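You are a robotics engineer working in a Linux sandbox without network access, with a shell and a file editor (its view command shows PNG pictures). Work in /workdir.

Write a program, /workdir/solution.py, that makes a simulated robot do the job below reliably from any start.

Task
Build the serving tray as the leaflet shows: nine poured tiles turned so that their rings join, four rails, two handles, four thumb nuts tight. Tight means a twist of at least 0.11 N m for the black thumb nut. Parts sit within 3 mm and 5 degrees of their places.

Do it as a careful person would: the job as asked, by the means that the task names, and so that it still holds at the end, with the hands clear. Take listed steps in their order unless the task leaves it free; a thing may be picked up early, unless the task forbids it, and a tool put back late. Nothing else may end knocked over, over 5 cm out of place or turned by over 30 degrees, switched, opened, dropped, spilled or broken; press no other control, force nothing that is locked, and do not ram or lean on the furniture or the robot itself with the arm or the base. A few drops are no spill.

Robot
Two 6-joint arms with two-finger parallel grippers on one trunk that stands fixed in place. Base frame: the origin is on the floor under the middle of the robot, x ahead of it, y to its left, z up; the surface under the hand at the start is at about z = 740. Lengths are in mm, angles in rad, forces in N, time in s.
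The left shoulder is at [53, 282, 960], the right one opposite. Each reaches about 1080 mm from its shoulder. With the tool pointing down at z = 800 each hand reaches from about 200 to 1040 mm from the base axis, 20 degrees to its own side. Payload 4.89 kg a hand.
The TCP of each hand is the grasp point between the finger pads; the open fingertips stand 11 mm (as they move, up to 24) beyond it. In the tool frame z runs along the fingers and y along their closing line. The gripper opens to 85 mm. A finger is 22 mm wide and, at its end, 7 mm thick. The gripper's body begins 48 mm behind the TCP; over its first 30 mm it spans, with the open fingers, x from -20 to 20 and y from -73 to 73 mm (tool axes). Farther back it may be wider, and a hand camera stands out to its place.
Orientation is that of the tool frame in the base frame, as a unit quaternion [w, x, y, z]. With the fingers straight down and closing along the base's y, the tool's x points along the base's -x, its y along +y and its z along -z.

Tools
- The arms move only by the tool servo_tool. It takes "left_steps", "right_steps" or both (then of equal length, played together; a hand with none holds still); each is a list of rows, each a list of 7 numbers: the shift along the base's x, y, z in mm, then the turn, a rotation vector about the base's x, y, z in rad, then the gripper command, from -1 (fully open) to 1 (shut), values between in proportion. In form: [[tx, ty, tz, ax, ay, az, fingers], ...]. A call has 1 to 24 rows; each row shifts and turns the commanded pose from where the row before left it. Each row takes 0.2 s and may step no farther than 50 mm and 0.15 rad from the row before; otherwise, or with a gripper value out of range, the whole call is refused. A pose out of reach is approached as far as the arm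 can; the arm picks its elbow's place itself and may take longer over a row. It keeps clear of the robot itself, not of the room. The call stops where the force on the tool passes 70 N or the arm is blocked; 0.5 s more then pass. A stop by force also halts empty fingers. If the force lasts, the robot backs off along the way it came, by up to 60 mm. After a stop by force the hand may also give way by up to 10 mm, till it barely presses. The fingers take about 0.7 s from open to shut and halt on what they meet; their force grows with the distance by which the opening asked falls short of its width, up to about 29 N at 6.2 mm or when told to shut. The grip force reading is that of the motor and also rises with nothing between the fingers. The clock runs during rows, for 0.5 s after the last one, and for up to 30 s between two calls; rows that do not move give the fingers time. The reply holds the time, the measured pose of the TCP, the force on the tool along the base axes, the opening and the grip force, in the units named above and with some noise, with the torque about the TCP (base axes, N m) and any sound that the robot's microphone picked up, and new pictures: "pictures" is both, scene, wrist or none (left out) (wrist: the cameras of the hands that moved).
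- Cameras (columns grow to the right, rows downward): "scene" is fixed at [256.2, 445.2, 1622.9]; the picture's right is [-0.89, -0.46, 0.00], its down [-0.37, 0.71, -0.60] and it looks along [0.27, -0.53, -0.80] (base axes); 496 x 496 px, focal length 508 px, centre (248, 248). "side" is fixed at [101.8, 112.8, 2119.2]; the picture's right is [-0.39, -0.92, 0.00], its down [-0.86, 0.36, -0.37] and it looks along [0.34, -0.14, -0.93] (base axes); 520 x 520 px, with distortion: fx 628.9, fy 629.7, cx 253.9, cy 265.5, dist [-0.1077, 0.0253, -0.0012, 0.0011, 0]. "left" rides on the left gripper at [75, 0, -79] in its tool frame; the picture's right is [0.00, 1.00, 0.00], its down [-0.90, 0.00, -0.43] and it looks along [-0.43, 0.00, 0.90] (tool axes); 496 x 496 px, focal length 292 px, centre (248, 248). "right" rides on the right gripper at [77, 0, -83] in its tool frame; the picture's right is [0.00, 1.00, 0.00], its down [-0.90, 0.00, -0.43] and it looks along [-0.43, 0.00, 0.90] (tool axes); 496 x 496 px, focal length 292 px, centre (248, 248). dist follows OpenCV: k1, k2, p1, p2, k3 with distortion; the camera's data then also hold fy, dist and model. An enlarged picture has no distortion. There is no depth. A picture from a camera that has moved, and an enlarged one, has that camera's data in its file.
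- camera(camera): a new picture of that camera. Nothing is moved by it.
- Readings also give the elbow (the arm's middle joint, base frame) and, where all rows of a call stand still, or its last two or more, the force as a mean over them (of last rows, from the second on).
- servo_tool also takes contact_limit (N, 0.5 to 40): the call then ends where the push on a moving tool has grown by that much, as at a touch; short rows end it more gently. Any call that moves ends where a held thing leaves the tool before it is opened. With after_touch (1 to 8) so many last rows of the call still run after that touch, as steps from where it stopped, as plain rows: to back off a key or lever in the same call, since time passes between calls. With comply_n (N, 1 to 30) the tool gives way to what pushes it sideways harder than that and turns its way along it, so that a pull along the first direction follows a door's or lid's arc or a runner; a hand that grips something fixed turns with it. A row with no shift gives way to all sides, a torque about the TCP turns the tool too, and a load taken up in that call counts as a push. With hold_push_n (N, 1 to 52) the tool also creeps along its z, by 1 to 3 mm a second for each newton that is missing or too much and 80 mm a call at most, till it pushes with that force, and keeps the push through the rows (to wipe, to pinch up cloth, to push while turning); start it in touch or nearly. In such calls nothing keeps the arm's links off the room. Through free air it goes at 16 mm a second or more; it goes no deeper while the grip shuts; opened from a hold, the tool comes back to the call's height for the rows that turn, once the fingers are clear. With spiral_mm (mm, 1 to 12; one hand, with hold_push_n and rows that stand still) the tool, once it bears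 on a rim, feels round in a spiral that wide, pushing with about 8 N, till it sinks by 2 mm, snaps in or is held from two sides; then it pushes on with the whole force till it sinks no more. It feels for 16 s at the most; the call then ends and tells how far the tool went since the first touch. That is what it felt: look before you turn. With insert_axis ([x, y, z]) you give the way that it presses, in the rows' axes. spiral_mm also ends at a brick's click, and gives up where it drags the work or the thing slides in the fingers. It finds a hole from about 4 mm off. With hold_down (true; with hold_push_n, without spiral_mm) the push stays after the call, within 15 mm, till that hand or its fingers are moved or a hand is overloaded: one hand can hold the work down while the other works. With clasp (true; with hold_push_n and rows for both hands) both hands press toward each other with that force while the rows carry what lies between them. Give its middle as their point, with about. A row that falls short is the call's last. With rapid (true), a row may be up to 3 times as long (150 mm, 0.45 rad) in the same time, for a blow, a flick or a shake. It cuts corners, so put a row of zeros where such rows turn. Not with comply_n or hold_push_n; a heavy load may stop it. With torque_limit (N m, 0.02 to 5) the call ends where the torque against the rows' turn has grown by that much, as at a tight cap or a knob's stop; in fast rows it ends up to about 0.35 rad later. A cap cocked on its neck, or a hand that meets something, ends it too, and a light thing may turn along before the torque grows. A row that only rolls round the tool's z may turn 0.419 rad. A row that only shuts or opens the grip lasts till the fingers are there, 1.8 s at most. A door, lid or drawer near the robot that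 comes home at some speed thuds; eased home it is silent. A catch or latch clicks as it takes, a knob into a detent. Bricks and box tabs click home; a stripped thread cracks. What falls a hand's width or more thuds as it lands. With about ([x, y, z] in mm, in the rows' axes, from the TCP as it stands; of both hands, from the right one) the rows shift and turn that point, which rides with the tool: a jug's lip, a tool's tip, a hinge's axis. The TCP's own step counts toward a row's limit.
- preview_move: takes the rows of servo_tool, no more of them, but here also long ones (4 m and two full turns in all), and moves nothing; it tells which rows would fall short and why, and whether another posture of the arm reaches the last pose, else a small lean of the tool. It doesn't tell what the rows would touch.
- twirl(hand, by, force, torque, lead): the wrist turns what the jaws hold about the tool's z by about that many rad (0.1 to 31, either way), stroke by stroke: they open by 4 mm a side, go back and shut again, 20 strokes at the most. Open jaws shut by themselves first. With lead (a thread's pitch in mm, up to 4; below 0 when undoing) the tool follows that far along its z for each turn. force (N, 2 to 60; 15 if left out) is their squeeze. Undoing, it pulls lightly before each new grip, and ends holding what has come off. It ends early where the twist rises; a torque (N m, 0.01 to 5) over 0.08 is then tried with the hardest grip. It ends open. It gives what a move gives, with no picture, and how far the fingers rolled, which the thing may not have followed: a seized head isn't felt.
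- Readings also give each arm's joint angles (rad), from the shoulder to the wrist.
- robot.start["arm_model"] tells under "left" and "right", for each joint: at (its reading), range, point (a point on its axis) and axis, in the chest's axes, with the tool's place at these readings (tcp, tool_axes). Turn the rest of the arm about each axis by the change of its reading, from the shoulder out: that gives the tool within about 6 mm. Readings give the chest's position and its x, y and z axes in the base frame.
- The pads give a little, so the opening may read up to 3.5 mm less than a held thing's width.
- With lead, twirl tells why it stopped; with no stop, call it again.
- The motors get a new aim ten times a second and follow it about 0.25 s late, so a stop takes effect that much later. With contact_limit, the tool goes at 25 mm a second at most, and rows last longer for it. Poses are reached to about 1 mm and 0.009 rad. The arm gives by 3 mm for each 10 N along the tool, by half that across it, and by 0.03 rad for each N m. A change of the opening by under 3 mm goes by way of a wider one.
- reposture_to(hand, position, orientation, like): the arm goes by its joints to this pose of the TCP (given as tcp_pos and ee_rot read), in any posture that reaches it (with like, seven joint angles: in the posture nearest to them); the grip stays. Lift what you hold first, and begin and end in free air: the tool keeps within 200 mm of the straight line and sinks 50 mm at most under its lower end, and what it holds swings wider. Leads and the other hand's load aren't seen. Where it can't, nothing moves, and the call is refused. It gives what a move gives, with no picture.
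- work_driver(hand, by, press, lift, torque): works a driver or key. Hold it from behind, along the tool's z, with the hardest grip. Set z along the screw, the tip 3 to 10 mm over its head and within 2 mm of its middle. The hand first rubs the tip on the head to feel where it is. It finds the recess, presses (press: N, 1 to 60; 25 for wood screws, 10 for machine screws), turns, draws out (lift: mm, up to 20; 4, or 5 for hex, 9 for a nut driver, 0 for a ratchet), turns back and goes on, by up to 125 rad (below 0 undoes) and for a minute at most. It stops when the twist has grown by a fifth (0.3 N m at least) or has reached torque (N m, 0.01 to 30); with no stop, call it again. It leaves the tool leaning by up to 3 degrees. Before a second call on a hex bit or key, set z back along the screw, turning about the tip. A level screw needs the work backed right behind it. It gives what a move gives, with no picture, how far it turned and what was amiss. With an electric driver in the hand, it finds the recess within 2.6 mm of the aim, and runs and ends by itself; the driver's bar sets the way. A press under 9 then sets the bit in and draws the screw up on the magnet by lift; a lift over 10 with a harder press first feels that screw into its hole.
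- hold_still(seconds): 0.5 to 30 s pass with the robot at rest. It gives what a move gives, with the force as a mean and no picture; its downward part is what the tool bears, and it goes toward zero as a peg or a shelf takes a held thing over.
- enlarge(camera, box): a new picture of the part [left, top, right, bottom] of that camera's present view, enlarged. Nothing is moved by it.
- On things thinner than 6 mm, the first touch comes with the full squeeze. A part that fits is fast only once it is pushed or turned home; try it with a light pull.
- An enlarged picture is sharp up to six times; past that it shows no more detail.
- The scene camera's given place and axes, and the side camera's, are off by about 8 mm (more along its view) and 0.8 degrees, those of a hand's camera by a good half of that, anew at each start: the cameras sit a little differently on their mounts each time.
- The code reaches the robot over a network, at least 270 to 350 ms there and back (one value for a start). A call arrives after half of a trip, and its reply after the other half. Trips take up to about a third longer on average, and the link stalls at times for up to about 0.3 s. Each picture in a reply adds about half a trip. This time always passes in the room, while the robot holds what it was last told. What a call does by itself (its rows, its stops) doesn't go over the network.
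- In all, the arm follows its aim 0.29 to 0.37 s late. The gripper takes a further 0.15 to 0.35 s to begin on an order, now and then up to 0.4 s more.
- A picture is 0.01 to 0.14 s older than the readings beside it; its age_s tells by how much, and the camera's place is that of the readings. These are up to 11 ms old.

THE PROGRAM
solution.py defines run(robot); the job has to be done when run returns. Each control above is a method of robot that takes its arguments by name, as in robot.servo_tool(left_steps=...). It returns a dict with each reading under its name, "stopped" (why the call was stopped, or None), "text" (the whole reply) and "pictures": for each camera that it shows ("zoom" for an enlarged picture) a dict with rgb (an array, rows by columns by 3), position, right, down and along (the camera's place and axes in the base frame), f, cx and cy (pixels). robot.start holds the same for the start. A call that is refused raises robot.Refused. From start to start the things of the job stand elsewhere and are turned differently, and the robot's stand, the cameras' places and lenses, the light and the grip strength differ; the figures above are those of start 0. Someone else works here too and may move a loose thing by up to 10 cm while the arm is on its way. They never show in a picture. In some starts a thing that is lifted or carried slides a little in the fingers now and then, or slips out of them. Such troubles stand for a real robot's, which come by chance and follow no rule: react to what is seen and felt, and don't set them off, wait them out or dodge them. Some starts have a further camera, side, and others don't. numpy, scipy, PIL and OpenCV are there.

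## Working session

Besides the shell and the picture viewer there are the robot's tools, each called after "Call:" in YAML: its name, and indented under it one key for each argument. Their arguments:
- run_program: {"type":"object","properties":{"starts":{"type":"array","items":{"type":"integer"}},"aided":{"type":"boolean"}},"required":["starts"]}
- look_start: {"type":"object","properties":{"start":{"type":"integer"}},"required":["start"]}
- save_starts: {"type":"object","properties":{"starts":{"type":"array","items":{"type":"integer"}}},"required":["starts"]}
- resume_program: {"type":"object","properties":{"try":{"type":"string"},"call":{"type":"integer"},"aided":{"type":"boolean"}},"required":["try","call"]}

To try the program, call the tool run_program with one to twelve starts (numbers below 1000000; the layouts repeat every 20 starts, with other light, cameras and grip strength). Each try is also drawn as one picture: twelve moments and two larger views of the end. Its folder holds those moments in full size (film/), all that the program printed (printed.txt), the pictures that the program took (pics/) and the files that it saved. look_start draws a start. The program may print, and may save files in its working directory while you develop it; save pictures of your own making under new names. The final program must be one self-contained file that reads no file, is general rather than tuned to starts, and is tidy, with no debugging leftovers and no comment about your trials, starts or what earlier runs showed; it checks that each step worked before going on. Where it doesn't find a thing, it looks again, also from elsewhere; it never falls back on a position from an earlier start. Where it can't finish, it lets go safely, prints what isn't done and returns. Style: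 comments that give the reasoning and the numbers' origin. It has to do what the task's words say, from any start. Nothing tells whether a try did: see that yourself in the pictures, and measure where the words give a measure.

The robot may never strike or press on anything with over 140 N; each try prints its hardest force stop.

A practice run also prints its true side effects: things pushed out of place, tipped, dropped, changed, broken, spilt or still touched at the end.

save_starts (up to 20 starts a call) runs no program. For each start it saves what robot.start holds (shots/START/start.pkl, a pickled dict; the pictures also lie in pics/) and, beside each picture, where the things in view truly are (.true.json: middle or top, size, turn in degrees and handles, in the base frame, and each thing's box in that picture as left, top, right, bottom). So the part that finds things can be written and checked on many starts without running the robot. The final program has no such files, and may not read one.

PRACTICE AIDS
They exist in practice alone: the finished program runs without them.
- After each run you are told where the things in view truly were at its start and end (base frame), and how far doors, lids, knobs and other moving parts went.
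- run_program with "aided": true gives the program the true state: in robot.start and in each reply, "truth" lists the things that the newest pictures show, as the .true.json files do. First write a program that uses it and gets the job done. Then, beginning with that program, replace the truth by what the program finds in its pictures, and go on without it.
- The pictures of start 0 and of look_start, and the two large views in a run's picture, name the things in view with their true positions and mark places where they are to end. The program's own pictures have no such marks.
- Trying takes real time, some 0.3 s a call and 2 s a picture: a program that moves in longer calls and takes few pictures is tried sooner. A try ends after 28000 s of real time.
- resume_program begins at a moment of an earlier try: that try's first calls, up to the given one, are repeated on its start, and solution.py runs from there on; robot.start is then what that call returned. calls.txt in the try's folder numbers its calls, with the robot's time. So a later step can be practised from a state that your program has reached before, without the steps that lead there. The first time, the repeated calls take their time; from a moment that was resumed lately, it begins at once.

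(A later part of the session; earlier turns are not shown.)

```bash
        return EDGE.height if any(cell in self.tray.cells for cell in cells) else RIB

    def places(self, kind):
        """The open steps for that kind of part, each with all the poses in which the part may sit there."""
        count = 12 if kind is NUT else kind.turns
        return [(step, step[1] @ pose(yaw=i * 2 * np.pi / count))
                for step in self.todo if step[0] is kind for i in range(count)]

    def ways_in(self, arm, kind, grasp):
        """The places that the arm can fill with that grasp: (cost, step, the part's pose there)."""
        for step, slot in self.places(kind):
            T = self.base @ slot @ grasp.T
            if self.can_put(arm, T, grasp.opening):
                # A stroke on a nut is half a turn: begun at 90 degrees, it keeps the camera off the leaflet.
                cost = 3 * abs(yaw_of(T) - QUARTER) if kind is NUT else abs(yaw_of(T))
                yield cost + (self.under_fingers(slot @ grasp.T) / 2 if kind.cell else 0), step, slot

    def plan(self, kind, parts):
        """The best (arm, part, grasp, step, slot) that takes one of the parts to a place, or None."""
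        plans = []
        for arm, part in itertools.product(self.arms, parts):
            for cost, grasp in self.grasps(arm, part):
                cost += (arm is not self.active) + 20 * (part.kind is not kind)
                for more, step, slot in self.ways_in(arm, kind, grasp):
                    way = np.linalg.norm((self.base @ slot - part.T)[:2, 3]) / 300
                    plans.append((cost + more + way, arm, part, grasp, step, slot))
        return min(plans, key=lambda plan: plan[0])[1:] if plans else None

    def spots(self, arm, part, tool):
        """Free places on the table, nearest first, for the part with the tool at that pose in the place's axes."""
        kind, boxes = part.kind, self.obstacles(part)
        places = plane_points(pose([*part.T[:2, 3], self.table.z]), 600, 600, 30).reshape(-1, 3)
        outline = plane_points(np.eye(4), *kind.half, 10).reshape(-1, 3)
        # A hand that lies far over needs room to draw back, too.
        margin = 3 + 30 * abs(tool[2, 1])
        for place in places[np.argsort(np.linalg.norm(places - part.T[:3, 3], axis=1))]:
            if self.table.is_free(place[None], 30):
                for spin in (0, 1, -1, 2, -2, 3, -3, 4):
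                    T = pose(place, np.arctan2(part.T[1, 0], part.T[0, 0]) + spin * np.pi / 4)
                    points = apply(T, outline)
                    if (self.table.is_free(points, 30) and self.can_put(arm, T @ tool, kind.width + 12)
                            and all(box_gaps(points, *box)[0].min() > 19 + margin for box in boxes)
                            and self.room(T @ tool, kind.width + 12, part) > margin):
                        yield T

    def make_way(self, kind, wanted):
        """Moves a wanted part to where it can be taken to its place, or else moves a neighbour that hems it in."""
        def distance(part):
            points = plane_points(part.T, *part.kind.half, 5).reshape(-1, 3)
            return min(box_gaps(points, p.T, p.kind.half, 0)[0].min() for p in wanted)

        for part in wanted + sorted((p for p in self.loose if p not in wanted and distance(p) < 20), key=distance):
            options = [(cost, arm, grasp) for arm in self.arms
                       for cost, grasp in self.grasps(arm, part, (0, 0.25, -0.25, 0.5, -0.5))]
            for _, arm, grasp in sorted(options, key=lambda option: option[0]):
                self.loose.remove(part)
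                spot = next((T for T in itertools.islice(self.spots(arm, part, grasp.T), 0, 600, 7)
                             if part not in wanted or self.plan(kind, [Part(kind, T)])), None)
                self.loose.append(part)
                if spot is not None:
                    self.use(arm)
                    self.pick(arm, part, grasp, alike(part.kind))
                    return self.put_down(arm, spot)
        self.drag(wanted[self.chance.integers(len(wanted))])

    # ---- taking, carrying and putting down

    def close_on(self, arm, tool, kind):
        """Goes down along the fingers to that pose, gently, and shuts them."""
        if not arm.move(tool, step=5, contact_limit=4) and (inverse(tool) @ arm.T)[2, 3] < -2.5:
            raise Trouble(f"the fingers met something beside the {kind.name}")
        arm.grip(0)

    def pick(self, arm, part, grasp, sorts):
        """Takes the part, after a close look from just above it, if it is of one of these sorts."""
        kind = part.kind
        part.tried.append(grasp.angle)
        arm.set_opening(grasp.opening)
        clear = max(kind.tall - grasp.tips, 0) + 6
        self.travel(arm, raised(part.T @ grasp.T, max(clear + 10, 38 - grasp.tips)))
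        view = arm.look(corners(part.T, *(kind.half + 12), kind.height))
        flat = spread(kind, 2.5, 2.5, 0.01, 0.01, 0.01, 1.7)
        fits = [(*fit_rim([view], part.T @ pose([shift, 0, 0]), sort.rim(), flat, 6.0), sort)
                for sort in alike(kind) for shift in ((0, -8, 8) if kind.long else (0,))]
        T, good, sort = max(fits, key=lambda fit: fit[1])
        # Two thirds of a long part's rim are its sides, which fit however far it has slid along them.
        if (good < (0.8 if kind.long else 0.6) or (kind.cell and not is_turned_so(view, kind, T))
                or (kind is NUT and shares(view, evidence(view, kind, []), kind, T)[0] < 0.5)):
            self.loose.remove(part)
            raise Lost(part, f"the {kind.name} is not where it was")
        part.kind, part.T, part.sure = sort, T, True
        self.rest_on_table(part)
        if sort not in sorts:
            raise Trouble(f"on a close look the {kind.name} is the other sort")
        tool = T @ grasp.T
        arm.go(tool @ pose([0, 0, -clear]), rest=2)
        if grasp.opening < kind.width + 10 or self.room(tool, grasp.opening, part) < 2.5:
            arm.settle(tool @ pose([0, 0, -clear]), corners(np.eye(4), 11, kind.width / 2), 0.6)
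        self.close_on(arm, tool, kind)
        if abs(arm.width - kind.width) > 3:
            raise Trouble(f"the fingers did not shut on the {kind.name} squarely")
        self.loose.remove(part)
        # The fingers centre the part and square it up; only along them it stays where it was.
        x, _, z = apply(inverse(arm.T), T[:3, 3])
        arm.load, arm.held = part, pose([x, 0, z], axes=inverse(grasp.T)[:3, :3])

    def carry(self, arm, goal):
        """Carries the load gently to that pose of the tool, 15 mm above whatever lies along its way."""
        kind = arm.load.kind
        body = [plane_points(arm.held @ pose(z * UP), *kind.half, 10).reshape(-1, 3) for z in (0, kind.tall)]
        points = np.concatenate([hand_points(kind.width), *body])
        path = self.route(arm, goal, self.table.z + 60)
        swept = np.concatenate([apply(at_height(between(a, b, t), self.table.z), points)
                                for a, b in zip(path, path[1:]) for t in np.linspace(0, 1, 40)])
        swept = swept[swept[:, 2] < self.table.z + 80]
        floor = self.table.z + np.where(self.table.beside_clutter(swept) < 15, Table.CLUTTER, 20)
        for T, half, height in self.obstacles():
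            near = box_gaps(swept, T, half, height)[0] < 15
            floor[near] = np.maximum(floor[near], corners(T, *half, height)[:, 2].max())
        level = self.table.z + (floor + 15 - swept[:, 2]).max()
        arm.go(*[at_height(T, max(T[2, 3], level)) for T in path], goal, step=25)

    def check_grip(self, arm):
        if arm.is_empty():
            raise Trouble(f"the {arm.load.kind.name} is no longer in the fingers")

    def check_hold(self, arm):
        """Measures how the load sits in the fingers. It counts as having slid only if that fits clearly better."""
        self.check_grip(arm)
        kind, T = arm.load.kind, arm.T @ arm.held
        view = arm.look(corners(T, *(kind.half + 10), kind.height))
        pivot = arm.T @ pose([0, 0, tip_length(kind.width) - 4])
        roll = 0.3 if kind is HANDLE else 0.03
        stayed = fit_rim([view], T, kind.rim(), spread(kind, 0.6, 0.4, 0.4, roll, 0.3, 0.1), 2.0, pivot)
        slid = fit_rim([view], T, kind.rim(), spread(kind, 3, 0.4, 2.5, roll, 3, 0.1), 7.0, pivot)
        T, good = slid if slid[1] > stayed[1] + 0.1 else stayed
        if good < 0.5:
            raise Trouble(f"the {kind.name} sits askew in the fingers")
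        arm.held = inverse(arm.T) @ T

    def let_go(self, arm):
        arm.grip(min(arm.width + 8, 85))
        arm.load = None

    def put_down(self, arm, spot=None):
        """Puts the load on a free place. If it is held askew, the hand rolls it upright as far as it can."""
        part, kind = arm.load, arm.load.kind
        roll = np.arctan2(-arm.held[2, 1], -arm.held[2, 2])
        # The hand's body meets the table when it lies over by more than 70 degrees with a handle, 57 with the
        # rest. That tips them past their balance. A part held deep in the fingers would stay on the lower one.
        shallow = apply(arm.held, UP * kind.height / 2)[2] > tip_length(arm.width) + 1
        most = 1.22 if kind is HANDLE else 1.0 * shallow
        resting = rolled(roll - np.clip(roll, -most, most) * (abs(roll) > 0.6 or kind.long), kind.tall / 2)
        resting = raised(resting, -kind.lowest(resting))
        tool = resting @ inverse(arm.held)
        for spot in [spot] if spot is not None else itertools.islice(self.spots(arm, part, tool), 0, 60, 20):
            goal = spot @ tool
            self.carry(arm, pose(goal[:3, 3] + 45 * UP, yaw_of(goal), DOWN) if abs(tool[2, 1]) > 0.3 else raised(goal, 18))
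            arm.go(raised(goal, 45 if abs(tool[2, 1]) > 0.3 else 18), step=25)
            arm.move(raised(goal, -3), step=4, contact_limit=3)
            self.check_grip(arm)
            if arm.T[2, 3] < goal[2, 3] + 12:
                break
        else:
            raise Trouble(f"there is no room to put the {kind.name} down")
        if abs(roll) < 0.1:
            self.let_go(arm)
            part.T = spot
            self.loose.append(part)
            return
        # The hand rises as it opens, so that its lower finger stays off the table, and draws back level.
        arm.set_opening(arm.width + 6)
        arm.load = None
        arm.go(raised(arm.aim, 3 * abs(tool[2, 1])), rest=4)
        back = pose(-30 * goal[:3, 2] * [1, 1, 0]) @ arm.aim
        arm.go(back, step=5, rest=0)
        arm.go(raised(back, 70), pose(back[:3, 3] + 90 * UP, yaw_of(back), DOWN))
        raise Lost(Part(kind, spot), f"the {kind.name} has been laid down anew")

    # ---- parts that lie badly

    def set_right(self, part):
        """Takes a part that has fallen over or lies on something by its middle line, and lays it on the table."""
        if part.kind in RAILS and sum(p.kind is part.kind for p in self.loose) > len(self.places(part.kind)) / 2:
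            part.flip()
        kind, line, roll = part.kind, part.grip_line(), roll_of(part.T)
        width = 10 if kind is HANDLE else 20 if kind.long else kind.height
        # The pads lie against flat faces; the handle's round bar is taken from straight above.
        lean = 0 if kind is HANDLE else np.clip(wrap(roll, QUARTER), -0.35, 0.35)
        depths = (4,) if kind is HANDLE else (-6,) if kind is NUT else (-3,) if self.is_on_table(part) else (3, -1)
        options = []
        for arm, along, depth, play, angle in itertools.product(
                self.arms, np.array([0, 1, -1, 2, -2]) * (11 if kind is HANDLE else 25 * kind.long),
                depths, (8, 5), (0, np.pi)):
            T = line @ rolled(lean) @ pose([along, 0, 0]) @ tool_over(-depth, angle, 0, width)
            if arm.reaches(T) and self.table.gap_to_tall(apply(T, hand_points(width + 2 * play))) > 8:
                cost = -min(self.room(T, width + 2 * play, part), 6) + abs(along) / 20 + abs(yaw_of(T)) - (depth + play) / 3
                options.append((cost + (arm is not self.active) + self.luck(), arm, T, width + 2 * play))
        if not options or (self.setbacks > 4 and self.chance.uniform() < 0.3):
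            return self.drag(part)
        _, arm, tool, opening = min(options, key=lambda option: option[0])
        self.use(arm)
        arm.set_opening(opening)
        self.loose.remove(part)
        self.travel(arm, tool @ pose([0, 0, -30]))
        self.close_on(arm, tool, kind)
        if arm.is_empty():
            raise Lost(part, f"the fingers missed the {kind.name}")
        square = line @ rolled(roll if kind is HANDLE else roll - wrap(roll, QUARTER) + lean) @ rolled(-roll)
        arm.load, arm.held = part, inverse(arm.T) @ square @ inverse(line) @ part.T
        # The lower end is raised first: if it is over a stud, it binds as long as the part is tilted.
        level = pose(arm.T[:3, 3] + UP * (3 + 120 * abs(arm.T[2, 0])), yaw_of(arm.T), DOWN)
        if not arm.move(level, raised(level, 30), step=4, contact_limit=5) and not arm.is_empty():
            arm.move(tool, step=4, contact_limit=5)
            self.let_go(arm)
            raise Lost(part, f"the {kind.name} is caught on something")
        self.check_grip(arm)
        self.put_down(arm)

    def slide(self, arm, tool, way):
        """Sets the shut fingertips down on a part, and moves it that way under a light push."""
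        self.use(arm)
        arm.set_opening(0)
        self.travel(arm, raised(tool, 12))
        if not arm.move(raised(tool, -5), step=2, contact_limit=3):
            arm.move(pose(way) @ arm.aim, step=np.clip(np.linalg.norm(way) / 20, 1, 6), hold_push_n=4)
        arm.go(raised(arm.aim, 20))

    def drag(self, part):
        """Slides a part that the fingers cannot get round to where they can."""
        kind, boxes = part.kind, self.obstacles(part)
        outline = plane_points(part.T, *kind.half, 8).reshape(-1, 3)

        def gap(points):
            return min(box_gaps(points, *box)[0].min() for box in boxes)

        ways = []
        for way in np.concatenate([length * CIRCLE[::2] for length in (30, 70, 120, 180)]):
            swept = np.concatenate([outline + t * way for t in np.linspace(0, 1, 12)])
            if (self.table.is_free(outline + way, 10) and self.table.beside_clutter(swept).min() > min(
                    3, self.table.beside_clutter(outline).min() - 1)
                    and self.table.gap_to_tall(swept) > min(5, self.table.gap_to_tall(outline) - 1)):
                pushes_others = gap(swept) < min(3, gap(outline) - 0.5)
                ways.append((np.linalg.norm(way) / 30 + 10 * pushes_others + max(15 - gap(outline + way), 0)
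                             + self.luck(), way))
        top = pose(part.grip_line()[:3, 3] + UP * (4.5 if kind is HANDLE else kind.height / 2))
        for _, way in sorted(ways, key=lambda option: option[0]):
            for lean, arm, angle in itertools.product((0, 0.3, -0.3, 0.55, -0.55), self.arms, np.arange(-5, 6) / 2):
                tool = top @ tool_over(0, angle, lean, 0)
                path = [pose(t * way) @ tool for t in (0, 0.3, 0.6, 1)]
                if all(arm.reaches(T) and self.room(T, 0, part) > 0.5 for T in path):
                    self.loose.remove(part)
                    self.slide(arm, tool, way)
                    raise Lost(Part(kind, pose(way) @ part.T), f"the {kind.name} had to be dragged clear")
        raise Trouble(f"the {kind.name} cannot be got at")

    # ---- fitting the parts

    def line_up(self, arm, slot, height):
        """Brings the load to that height above its place. Returns the tool's pose for the place itself."""
        kind = arm.load.kind
        self.carry(arm, raised(self.base @ slot @ inverse(arm.held), height + 12))
        self.check_hold(arm)
        goal = self.base @ slot @ inverse(arm.held)
        keys = corners(arm.held, *((STUD, 0) if kind.long else (20, 20) if kind.cell else (0, 0)))
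        arm.go(raised(goal, height), rest=2)
        arm.settle(raised(goal, height), keys, 0.65 if kind.long else 0.5)
        return goal

    def lay_tile(self, arm, slot):
        """Lowers the tile till it, or the fingertips, bear on something, and lets it go."""
        floor = max(self.under_fingers(slot @ inverse(arm.held)) - arm.held[2, 3] + tip_length(50), 0)
        goal = self.line_up(arm, slot, max(floor, RIB) + 2)
        arm.move(raised(goal, floor - 2), step=2, contact_limit=3)
        if arm.stopped and "left the tool" in arm.stopped:
            raise Trouble("the tile slipped out")
        self.let_go(arm)

    def work_down(self, arm, goal, height, first):
        """Wiggles the load under a light push, toward `first` to begin with, till it is down to that height."""
        second = np.cross(UP, first)
        for size in (1.0, 1.5, 2.0):
            if arm.T[2, 3] < goal[2, 3] + height:
                break
            here = at_height(goal, arm.aim[2, 3])
            shifts = (first, second, -first, -second, 0 * first)
            arm.move(*[pose(size * shift) @ here for shift in shifts], step=size / 2.5, hold_push_n=5)
        return arm.T[2, 3] < goal[2, 3] + height

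    def slip_on(self, arm, slot):
        """Lowers a rail or handle over its two studs and all the way down, so that it cannot jam halfway."""
        kind = arm.load.kind
        entry = STUD_TIP - slot[2, 3] - 9 * (kind is HIGH_RAIL)
        for _ in range(3):
            goal = self.line_up(arm, slot, entry + 1.5)
            arm.move(raised(goal, entry - 4), step=2, contact_limit=6)
            if arm.T[2, 3] < goal[2, 3] + entry - 2.5:
                break
            arm.go(raised(goal, entry + 8), step=5)
        else:
            raise Trouble(f"the {kind.name} does not go over its studs")
        # The holes have 0.5 mm of play. Kept outward, a rail misses the ribs and leaves room for the next.
        outward = self.base[:3, :2] @ slot[:2, 3] / STUD
        goal = pose(0.6 * outward * (kind in RAILS)) @ goal
        arm.move(raised(goal, entry - 6), raised(goal, -1.5), step=3, contact_limit=4)
        self.check_grip(arm)
        self.work_down(arm, goal, 1.5, outward)
        self.let_go(arm)

    def screw_on(self, arm, slot):
        """Lowers the nut over its stud's plain tip onto the thread, which begins 6 mm above its seat."""
        entry = STUD_TIP - slot[2, 3]
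        goal = self.line_up(arm, slot, entry + 1.5)
        arm.move(raised(goal, entry - 5.5), step=1, contact_limit=3)
        self.check_grip(arm)
        if not self.work_down(arm, goal, entry - 3, self.base[:3, 0]):
            raise Trouble("the thumb nut does not go over its stud")
        self.let_go(arm)
        self.tighten(arm, slot)

    def tighten(self, arm, slot):
        """Turns the nut on this stud till it is tight: six turns at 1 mm a turn, two at a time."""
        seat = (self.base @ slot)[:3, 3] + UP * (NUT.tips[0] + tip_length(NUT.width))
        # The hand lags behind the nut as it turns, so it is set to the nut's height anew each time.
        for height in (6, 4, 2, 0.3, 0, 0):
            arm.move(pose(seat + height * UP, yaw_of(arm.aim), DOWN), step=3, contact_limit=4)
            arm.read(self.robot.twirl(hand=arm.name, by=4 * np.pi, force=15, torque=TWIST, lead=1.0))
            arm.aim = arm.T
            arm.set_opening(max(arm.width, NUT.width + 10))
            if "torque asked for" in str(arm.stopped):
                return
        raise Lost(Part(NUT, self.base @ slot), "the thumb nut does not get tight")

    def misfit(self, kind, slot, T):
        """How far (mm) the part's corners are from their places, sideways and in height."""
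        half = kind.half * (kind is not NUT)
        off = corners(inverse(self.base @ slot) @ T, *half) - corners(np.eye(4), *half)
        return np.linalg.norm(off[:, :2], axis=1).max(), np.abs(off[:, 2]).max()

    def sits(self, views, kind, slot):
        """Whether the views show the part in that place, and a tile turned the right way."""
        T, good = fit_rim(views, self.base @ slot, kind.rim(), spread(kind, 1, 1, 1, 0.5, 1, 0.01 + (kind is not NUT)))
        return good > 0.6 and max(self.misfit(kind, slot, T)) < 2 and (not kind.cell or is_turned_so(views[-1], kind, T))

    def inspect(self, step, slot, part=None):
        """Checks that the part is in its place, and counts the step as done. A tile that is nearly so is rubbed in."""
        kind, tray = step[0], Tray([*self.tray.done, step])
        if part is None:
            arm = self.active
            arm.go(raised(arm.aim, 15))
            views = [arm.look(corners(self.base @ slot, *(kind.half + 8), kind.height)), self.look_at_base(tray)]
        if part is not None or not self.sits(views, kind, slot):
            part = part or Part(kind, self.base @ slot)
            for tries_left in (2, 1, 0):
                if not self.examine(part):
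                    raise Lost(part, f"the {kind.name} is not in its place")
                aside, high = self.misfit(kind, slot, part.T)
                if max(aside, high) < 2.2 and part.kind is kind:
                    break
                if not (kind.cell and aside < 12 and tries_left):
                    part.sure = True
                    self.loose.append(part)
                    raise Trouble(f"the {kind.name} does not sit in its place")
                way = (self.base @ slot - part.T)[:3, 3] * [1, 1, 0]
                top = pose(apply(part.T, UP * kind.height)) @ tool_over(0, 0, 0, 0)
                self.slide(self.active, top, way * (1 + 2 / max(np.linalg.norm(way), 0.1)))
                self.look_at_base(tray)
                part.T = self.base @ slot
        self.tray, self.setbacks = tray, 0
        self.todo = [other for other in self.todo if other is not step]

    def finish_in_place(self, part):
        """If the part has dropped into or onto a place of its own, finishes that step. Returns whether it has."""
        kind = part.kind
        for step, slot in self.places(kind) if kind is self.todo[0][0] else []:
            aside, high = self.misfit(kind, slot, part.T)
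            if kind is NUT and aside < 4 and high < 12:
                grasp = Grasp(NUT, 0, NUT.tips[0], 6, 0)
                ways = [(cost + (arm is not self.active), arm, spun) for arm in self.arms
                        for cost, other, spun in self.ways_in(arm, NUT, grasp) if other is step]
                if not ways:
                    raise Trouble("neither arm gets to the thumb nut on its stud")
                _, arm, slot = min(ways, key=lambda way: way[0])
                self.use(arm)
                self.look_at_studs(arm, slot, [0])
                self.loose.remove(part)
                arm.set_opening(grasp.opening)
                self.travel(arm, raised(self.base @ slot @ grasp.T, 22))
                self.tighten(arm, slot)
                self.inspect(step, slot)
                return True
            if kind is not NUT and max(aside, high) < (12 if kind.cell else 3) and not part.sure:
                self.loose.remove(part)
                self.inspect(step, slot, part)
                return True
        return False

    # ---- the whole

    def fit_next(self):
        """Does the next step, or else something that brings it nearer."""
        kind = self.todo[0][0]
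        if self.lacks(kind):
            self.search(kind, self.base[:3, 3])
        # The sort of a rail is sure only after a close look.
        parts = [p for p in self.loose if p.kind is kind or (p.kind in alike(kind) and not p.sure)]
        stray = next((p for p in self.loose if self.is_stray(p)), None)
        if stray:
            if self.finish_in_place(stray):
                return
            if stray.kind.long or (stray.kind is NUT and tilt_of(stray.T) > 0.8):
                return self.set_right(stray)
            kind, parts = stray.kind, [stray]
        elif not parts:
            # One rail too many is of the other sort, so it has landed upside down: the one that was found last.
            return self.set_right([p for p in self.loose if p.kind in alike(kind)][-1])
        plan = self.plan(kind, parts) if kind is self.todo[0][0] else None
        if plan is None:
            self.setbacks += 1
            return self.make_way(kind, parts)
        arm, part, grasp, step, slot = plan
        if arm is not self.active or not self.tray.done:
            self.use(arm)
            self.look_at_base(self.tray)
            self.use(arm)
        if not kind.cell:
            self.look_at_studs(arm, slot, [0] if kind is NUT else [-STUD, STUD])
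        self.pick(arm, part, grasp, [kind])
        (self.lay_tile if kind.cell else self.screw_on if kind is NUT else self.slip_on)(arm, slot)
        self.inspect(step, slot)

    def free_hand(self, arm):
        """Gets the hand empty and clear. Returns the part that has slipped out of it, if any."""
        slipped = None
        if arm.load:
            slipped = Part(arm.load.kind, arm.T @ arm.held)
            arm.move(raised(arm.aim, 15), step=4, contact_limit=10)
            if not arm.is_empty():
                slipped = self.put_down(arm)
            arm.load = None
        elif arm.fingers > 0.9 and not arm.is_empty():
            self.let_go(arm)
        arm.go(at_height(arm.aim, max(arm.aim[2, 3], self.table.z + 120)), within=20)
        arm.set_opening(85)
        return slipped

    def recover(self, trouble):
        """Gets back to a known state: the hand empty and clear, and the base and all parts located."""
        lost = self.free_hand(self.active) or (trouble.part if isinstance(trouble, Lost) else None)
        self.look_at_base(self.tray)
        if lost and self.lacks(lost.kind):
            self.search(lost.kind, lost.T[:3, 3])

    def review(self):
        """Checks that the tiles still sit; the step for one that does not is open again."""
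        view = self.look_at_base(self.tray)
        off = [step for step in self.tray.done if step[0].cell and not self.sits([view], *step)]
        self.tray = Tray([step for step in self.tray.done if not any(step is other for other in off)])
        self.todo = off + self.todo

    def build(self):
        """Works through the steps. The tiles are reviewed before the rails hem them in, and again at the end."""
        trouble, reviews = None, [10, 0]
        while self.todo or reviews:
            try:
                if trouble:
                    self.recover(trouble)
                trouble = None
                if reviews and len(self.todo) == reviews[0]:
                    reviews.pop(0)
                    self.review()
                elif self.todo:
                    self.fit_next()
            except (Trouble, self.robot.Refused) as new:
                print(f"Setback: {new}.")
                trouble, self.setbacks = new, self.setbacks + 1
            if self.setbacks > 15:
                raise Trouble("too many setbacks in a row")

    def leave(self):
        for arm in self.arms:
            self.free_hand(arm)
            self.park(arm)
E
python3 - <<'E'
import sys; sys.path.insert(0,'/workdir/my'); from ed import *
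sub('''    def settle(self, goal''','''    def is_empty(self):
        """Whether fingers that were told to shut have nothing between them; the thinnest hold is 9 mm."""
        return self.width < 5

    def settle(self, goal''')
sub("for n_ in ('search','examine','make_way','put_down','recover','find_base','rub_home'):","for n_ in ('search','examine','make_way','put_down','recover','find_base','slide','drag','set_right','review','tighten'):")
sub("'tilt',round(np.degrees(tilt_of(a[0].T))))) if n_=='examine'","'tilt',round(np.degrees(tilt_of(a[0].T))),'roll',round(np.degrees(roll_of(a[0].T))),'on table',s.is_on_table(a[0]))) if n_=='examine'")
sub("wrapit(Job,'misfit',lambda c,b,r,*a: say('    misfit',np.round(r,1)))","""wrapit(Job,'misfit',lambda c,b,r,*a: c!='finish_in_place' and say('    misfit',np.round(r,1)))
def _ev(c,b,r,view,kind,known): view.known=[(p.kind.name,p.T) for p in known]
wrapit(globals(),'evidence',_ev)
def _fb(c,b,r,views,signs,kind,T):
    NOTES.append(dict(tag='body',kind=kind.name,views=[(v.index,v.mount) for v in views],tts=[v.tt for v in views],known=views[0].known,T0=T,T=r))
    say('    body',kind.name,r[:3,3].round(1),'roll',round(np.degrees(roll_of(r))),'pitch',round(np.degrees(r[2,0])),[shares(v,s,kind,r).round(2).tolist() for v,s in zip(views,signs)])
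wrapit(globals(),'fit_body',_fb)
wrapit(globals(),'find_patches',lambda c,b,r,*a: say('    patches',[(p.T[:2,3].round().tolist(),round(float(p.score),2)) for p in r[:5]]))
wrapit(globals(),'shares',lambda c,b,r,v,s,k,T: c in('pick','suspects') and say('    shares',c,k.name,r.round(2)))""")
E
sh my/mk.sh x5; awk 'length>120{print FILENAME": "FNR}' src/[a-f]_*.py
```

```text
src/b_parts.py: 71
src/d_job.py: 291
src/e_job.py: 222
src/e_job.py: 261
src/e_job.py: 407
```

```bash
cd /workdir && wc -l src/*.py && cat src/a_core.py
```

```text
   322 src/a_core.py
   440 src/b_parts.py
    91 src/c_table.py
   317 src/d_job.py
    83 src/dev.py
   547 src/e_job.py
    39 src/x1.py
    41 src/x2.py
    24 src/x3.py
    22 src/x4.py
     8 src/x5.py
    27 src/x6.py
    35 src/x7.py
     8 src/x8.py
    17 src/x9.py
  2021 total
import functools
import itertools

import cv2
import numpy as np
from scipy.ndimage import gaussian_filter1d, map_coordinates
from scipy.optimize import least_squares, minimize
from scipy.spatial.transform import Rotation

DOWN = np.diag([-1.0, 1.0, -1.0])
UP = np.array([0.0, 0.0, 1.0])
QUARTER = np.pi / 2
CIRCLE = np.array([[np.cos(a), np.sin(a), 0] for a in np.arange(32) * np.pi / 16])


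class Trouble(Exception):
    """A step did not work out."""


class Lost(Trouble):
    """A part is not where it was."""

    def __init__(self, part, text):
        super().__init__(text)
        self.part = part


# ---------------------------------------------------------------- poses

def turn(vector):
    return Rotation.from_rotvec(vector).as_matrix()


def rotvec(matrix):
    return Rotation.from_matrix(matrix).as_rotvec()


def pose(position=(0, 0, 0), yaw=0.0, axes=None):
    """A 4 x 4 pose: the given axes, turned by yaw about the vertical, at position."""
    T = np.eye(4)
    T[:2, :2] = [[np.cos(yaw), -np.sin(yaw)], [np.sin(yaw), np.cos(yaw)]]
    if axes is not None:
        T[:3, :3] = T[:3, :3] @ axes
    T[:3, 3] = position
    return T


def nudged(T, x):
    """T shifted by x[:3] and turned by x[3:6], both in its own axes."""
    return T @ pose(x[:3], axes=turn(x[3:6]))


def raised(T, height):
    return pose(UP * height) @ T


def at_height(T, z):
    return raised(T, z - T[2, 3])


def apply(T, points):
    return np.asarray(points, float) @ T[:3, :3].T + T[:3, 3]


def inverse(T):
    return pose(-T[:3, :3].T @ T[:3, 3], axes=T[:3, :3].T)


def yaw_of(T):
    """Heading, read off the y axis: that is the same for a part and for a tool pointing down."""
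    return np.arctan2(-T[0, 1], T[1, 1])


def tilt_of(T):
    return np.arccos(np.clip(T[2, 2], -1, 1))


def roll_of(T):
    """How far T is turned from upright about its own x axis."""
    return np.arctan2(T[2, 1], T[2, 2])


def rolled(angle, height=0.0):
    """A turn about the line that runs along x at that height."""
    return pose(UP * height, axes=turn([angle, 0, 0])) @ pose(-UP * height)


def between(a, b, t):
    """The pose at the share t of the way from a to b. The heading never passes 180 degrees, where the wrist ends."""
    spin = yaw_of(b) - yaw_of(a)
    lean = rotvec(turn(-UP * spin) @ b[:3, :3] @ a[:3, :3].T)
    return pose(a[:3, 3] + t * (b[:3, 3] - a[:3, 3]), t * spin, turn(t * lean) @ a[:3, :3])


def wrap(angle, period=2 * np.pi):
    return (angle + period / 2) % period - period / 2


def corners(T, half_x, half_y, z=0.0):
    return apply(T, [[sx * half_x, sy * half_y, z] for sx in (-1, 1) for sy in (-1, 1)])


def cuboid(half_x, half_y, low, high):
    return np.concatenate([corners(np.eye(4), half_x, half_y, z) for z in (low, high)])


def plane_points(T, half_x, half_y, step):
    """A raster on the x-y plane of T: rows run along x, columns along y."""
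    x = np.arange(-round(half_x / step), round(half_x / step) + 1) * step
    y = np.arange(-round(half_y / step), round(half_y / step) + 1) * step
    return T[:3, 3] + x[:, None, None] * T[:3, 0] + y[:, None] * T[:3, 1]


# ---------------------------------------------------------------- pictures

def tone(rgb):
    """Two colour ratios and the lightness, in logarithms: a colour cast or dim light only shifts them."""
    log = np.log(np.asarray(rgb, np.float32) + 8)
    return np.stack([log[..., 0] - log[..., 1], log[..., 2] - log[..., 1], 0.5 * log.mean(-1)], -1)


class View:
    """A picture with its camera. `mount` corrects the camera's stated pose; tones are taken against the table's."""

    def __init__(self, picture, mount=np.zeros(6), table_tone=0.0):
        self.rgb = np.asarray(picture["rgb"], np.float32)
        self.tones = tone(self.rgb) - table_tone
        self.f, self.centre = picture["f"], np.array([picture["cx"], picture["cy"]])
        u, _, v = np.linalg.svd(np.stack([picture[k] for k in ("right", "down", "along")], 1))
        self.stated = pose(picture["position"], axes=u @ v)
        self.set_mount(mount)

    def set_mount(self, mount):
        self.T = nudged(self.stated, mount)
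        self.eye = self.T[:3, 3]

    def project(self, points):
        d = (np.asarray(points, float) - self.eye) @ self.T[:3, :3]
        return self.centre + self.f * d[..., :2] / np.maximum(d[..., 2:], 1e-3)

    def on_plane(self, pixels, T, z=0.0):
        """Where the pixels' rays meet the level z of the frame T, in T's axes."""
        d = (np.asarray(pixels, float) - self.centre) / self.f
        rays = np.concatenate([d, np.ones(d.shape[:-1] + (1,))], -1) @ self.T[:3, :3].T @ T[:3, :3]
        eye = apply(inverse(T), self.eye)
        return eye + rays * ((z - eye[2]) / rays[..., 2])[..., None]

    def sample(self, points, image=None):
        """The picture's values at the points; NaN outside it. Pixel i spans i to i + 1."""
        uv = (self.project(points) - 0.5).astype(np.float32)
        image = self.rgb if image is None else image
        out = cv2.remap(image, uv.reshape(len(uv), -1, 2), None, cv2.INTER_LINEAR, borderValue=(np.nan,) * 4)
        return out.reshape(uv.shape[:-1] + image.shape[2:])

    def silhouette(self, kind, T):
        """The pixels that a part at T covers."""
        mask = np.zeros(self.rgb.shape[:2], np.uint8)
        for block in kind.blocks():
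            # The corners are given in sixteenths of a pixel.
            outline = np.clip(16 * self.project(apply(T, block)) - 8, -1e6, 1e6).astype(np.int32)
            cv2.fillConvexPoly(mask, cv2.convexHull(outline), 1, shift=4)
        return mask

    def hide_beyond(self, points):
        """Blanks the rows from the uppermost of these points down, to leave out the fingers."""
        row = max(int(self.project(points)[:, 1].min()) - 3, 0)
        self.rgb[row:] = self.tones[row:] = np.nan
        return self


# ---------------------------------------------------------------- arms

def tip_length(opening):
    """How far the fingertips stand beyond the TCP; measured by touching the table."""
    return np.interp(opening, [0, 20, 30, 50, 60, 70, 85], [23.9, 24.1, 23.4, 20.8, 18.9, 16.3, 10.9])


@functools.cache
def hand_points(opening):
    """Points on the outside of the hand, in the tool's axes: fingers, links, body, camera."""
    tip, inner = tip_length(opening), opening / 2
    boxes = [(11, inner, tip), (11, inner + 7, tip), (11, inner + 12, tip - 18), (14, inner + 24, tip - 40),
             (17, inner * 2 / 3 + 42, tip / 2 - 44), *((20, inner / 3 + 59, z) for z in (-48, -63, -78))]
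    points = [[sx * x, sy * y, z] for x, y, z in boxes for sx in (-1, -0.5, 0, 0.5, 1) for sy in (-1, 1)]
    points += [45 * d + [0, 0, z] for d in CIRCLE[::2] for z in (-78, -100, -125, -160, -200, -280)]
    points += [[x, y, z] for x in (55, 80, 105) for y in (-24, 24) for z in (-65, -115)]
    return np.array(points)


class Arm:
    """One arm. `T` is the tool's measured pose and `aim` the pose that it is taken to be commanded to.

    `load` is the part in its fingers, and `held` that part's pose in the tool's axes.
    """

    def __init__(self, robot, name):
        self.robot, self.name = robot, name
        self.side = 1 if name == "left" else -1
        self.mount, self.table_tone, self.fingers = np.zeros(6), 0.0, -1.0
        self.load = self.held = None
        self.read(robot.start)
        self.aim = self.T
        self.whole = robot.start["pictures"][name]
        self.stated_camera = inverse(self.T) @ View(self.whole).stated
        self.root = np.add(robot.start["chest position"], robot.start["arm_model"][name]["point"][0])

    def read(self, reply):
        w, x, y, z = reply[self.name + "_ee_rot"]
        self.T = pose(reply[self.name + "_tcp_pos"], axes=Rotation.from_quat([x, y, z, w]).as_matrix())
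        self.width = reply[self.name + "_grip_width"]
        self.force = np.array(reply.get(self.name + "_mean force", reply[self.name + "_wrist_force"]))
        self.moment = np.array(reply[self.name + "_moment"])
        self.stopped = reply["stopped"]
        return reply

    @property
    def camera(self):
        """The hand camera's pose in the tool's axes."""
        return nudged(self.stated_camera, self.mount)

    def reaches(self, T):
        """Whether the pose is within the arm's reach, and within the wrist's travel with some to spare."""
        # From arm_model: the wrist lies 242 mm behind the TCP, 134 mm beside the arm's plane and 100 mm
        # beyond the end of the forearm; upper arm and forearm stretch to 817 mm; the last joint turns 3.05 rad.
        wrist = apply(T, [0, 0, -242]) - self.root
        distance = max(np.hypot(*wrist[:2]), 135.0)
        straight = np.arctan2(wrist[1], wrist[0]) + self.side * np.arcsin(134 / distance)
        pitch = np.arctan2(T[:2, 2] @ [np.cos(straight), np.sin(straight)], -T[2, 2])
        out, up = np.sqrt(distance ** 2 - 134 ** 2) - 100 * np.cos(pitch), wrist[2] - 100 * np.sin(pitch)
        yaw = yaw_of(T)
        # The forearm's end, some 60 mm in radius, has to stay off the table when the tool leans.
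        # The other hand waits 470 mm to its own side, and both are 146 mm wide.
        return (200 < np.hypot(out, up) < 800 and self.root[2] + up > T[2, 3] + 70
                and abs(yaw - straight) < 2.85 and abs(yaw) < 2.95 and self.side * T[1, 3] > -260)

    def rows(self, start, goal, step):
        """Rows for a straight move, of that many mm and a little under 0.15 rad at most."""
        angle = 20 * np.linalg.norm(rotvec(between(start, goal, 0.05)[:3, :3] @ start[:3, :3].T))
        n = int(max(np.linalg.norm((goal - start)[:3, 3]) / step, angle / 0.14)) + 1
        path = [between(start, goal, i / n) for i in range(n + 1)]
        return [[*(b - a)[:3, 3], *rotvec(b[:3, :3] @ a[:3, :3].T), self.fingers] for a, b in zip(path, path[1:])]

    def move(self, *goals, step=40.0, rest=3, **options):
        """Goes through the poses and comes to rest. Returns False if something stopped it."""
        rows = []
        for start, goal in zip((self.aim,) + goals, goals):
            rows += self.rows(start, goal, step)
        rows += [[0.0] * 6 + [self.fingers]] * rest
        for part in np.array_split(rows, (len(rows) + 23) // 24):
            self.read(self.robot.servo_tool(**{self.name + "_steps": part.tolist()}, **options))
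            if self.stopped:
                break
        self.aim = goals[-1] if goals else self.aim
        off = inverse(self.aim) @ self.T
        if self.stopped or "hold_push_n" in options or np.linalg.norm(off[:3, 3]) > 3.5:
            self.aim = self.T
        elif goals and np.linalg.norm(self.force) < 2:
            # The tool scatters by about 0.5 mm round its aim, so one reading corrects the aim only in part.
            self.aim = nudged(self.aim, 0.4 * np.r_[off[:3, 3], rotvec(off[:3, :3])])
        return not self.stopped

    def go(self, *goals, within=3.5, **options):
        """A move through free air, which has to arrive within that many mm."""
        for path in (goals, goals[-1:]):
            if not self.move(*path, **options):
                raise Trouble(f"the {self.name} arm was stopped ({self.stopped})")
            if np.linalg.norm((self.T - goals[-1])[:3, 3]) < within:
                return
        raise Trouble(f"the {self.name} arm does not get to {goals[-1][:3, 3].round()}")

    def set_opening(self, opening):
        self.fingers = float(1 - 2 * opening / 85)

    def grip(self, opening):
        self.set_opening(opening)
        self.move(rest=4)

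    def is_empty(self):
        """Whether fingers that were told to shut have nothing between them; the thinnest hold is 9 mm."""
        return self.width < 5

    def settle(self, goal, points, tolerance, tries=8):
        """Brings the points (in the tool's axes) to where the goal puts them. Returns how far off they stay."""
        for i in range(tries + 1):
            error = apply(self.T, points) - apply(goal, points)
            off = max(np.hypot(error[:, 0], error[:, 1]).max(), np.abs(error[:, 2]).max() / 2)
            if off < tolerance or i == tries:
                return off
            # Steps under 1 mm or 0.008 rad may be ignored, so a correction goes by way of a larger one.
            twisted = np.linalg.norm(error - error.mean(0), axis=1).max() > 0.6 * tolerance
            self.go(raised(nudged(goal, [0, 0, 0, 0, 0, 0.012 * twisted]), 1.5), goal, rest=2)

    def look(self, points=None):
        """A picture from the hand camera, enlarged to just hold the points if there are any."""
        if points is None:
            return View(self.robot.camera(camera=self.name)["pictures"][self.name], self.mount, self.table_tone)
        size = len(self.whole["rgb"])
        d = apply(inverse(self.T @ self.camera), points).reshape(-1, 3)
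        uv = np.clip([self.whole["cx"], self.whole["cy"]] + self.whole["f"] * d[:, :2] / d[:, 2:], 0, size)
        half = int(np.clip(np.ptp(uv, axis=0).max() / 2 + 2, size / 12 + 1, size / 2))
        if half > 0.42 * size:
            return self.look()
        u, v = np.clip((uv.min(0) + uv.max(0)) / 2, half, size - half).astype(int).tolist()
        reply = self.robot.enlarge(camera=self.name, box=[u - half, v - half, u + half, v + half])
        return View(reply["pictures"]["zoom"], self.mount, self.table_tone)

    def look_around(self, points=None):
        """Such a picture down to the fingertips."""
        return self.look(points).hide_beyond(corners(self.T, 12, self.width / 2, tip_length(self.width)))

    def facing(self, point, distance, yaw=0.0, pitch=0.0, roll=0.0, row=-0.25, column=0.0):
        """The tool pose that shows the point from that distance, above the fingers in the picture."""
        T = pose(yaw=yaw, axes=turn([0, pitch, 0]) @ turn([roll, 0, 0]) @ DOWN)
        ray = np.array([column, row, 1]) / np.linalg.norm([column, row, 1])
        T[:3, 3] = point - apply(T @ self.camera, ray * distance)
        return T

    def over(self, point, height, yaw=0.0):
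        """The pose with the tool pointing down and the camera straight above the point."""
        T = pose(yaw=yaw, axes=DOWN)
        T[:3, 3] = point + UP * height - apply(T, self.camera[:3, 3])
        return T
```

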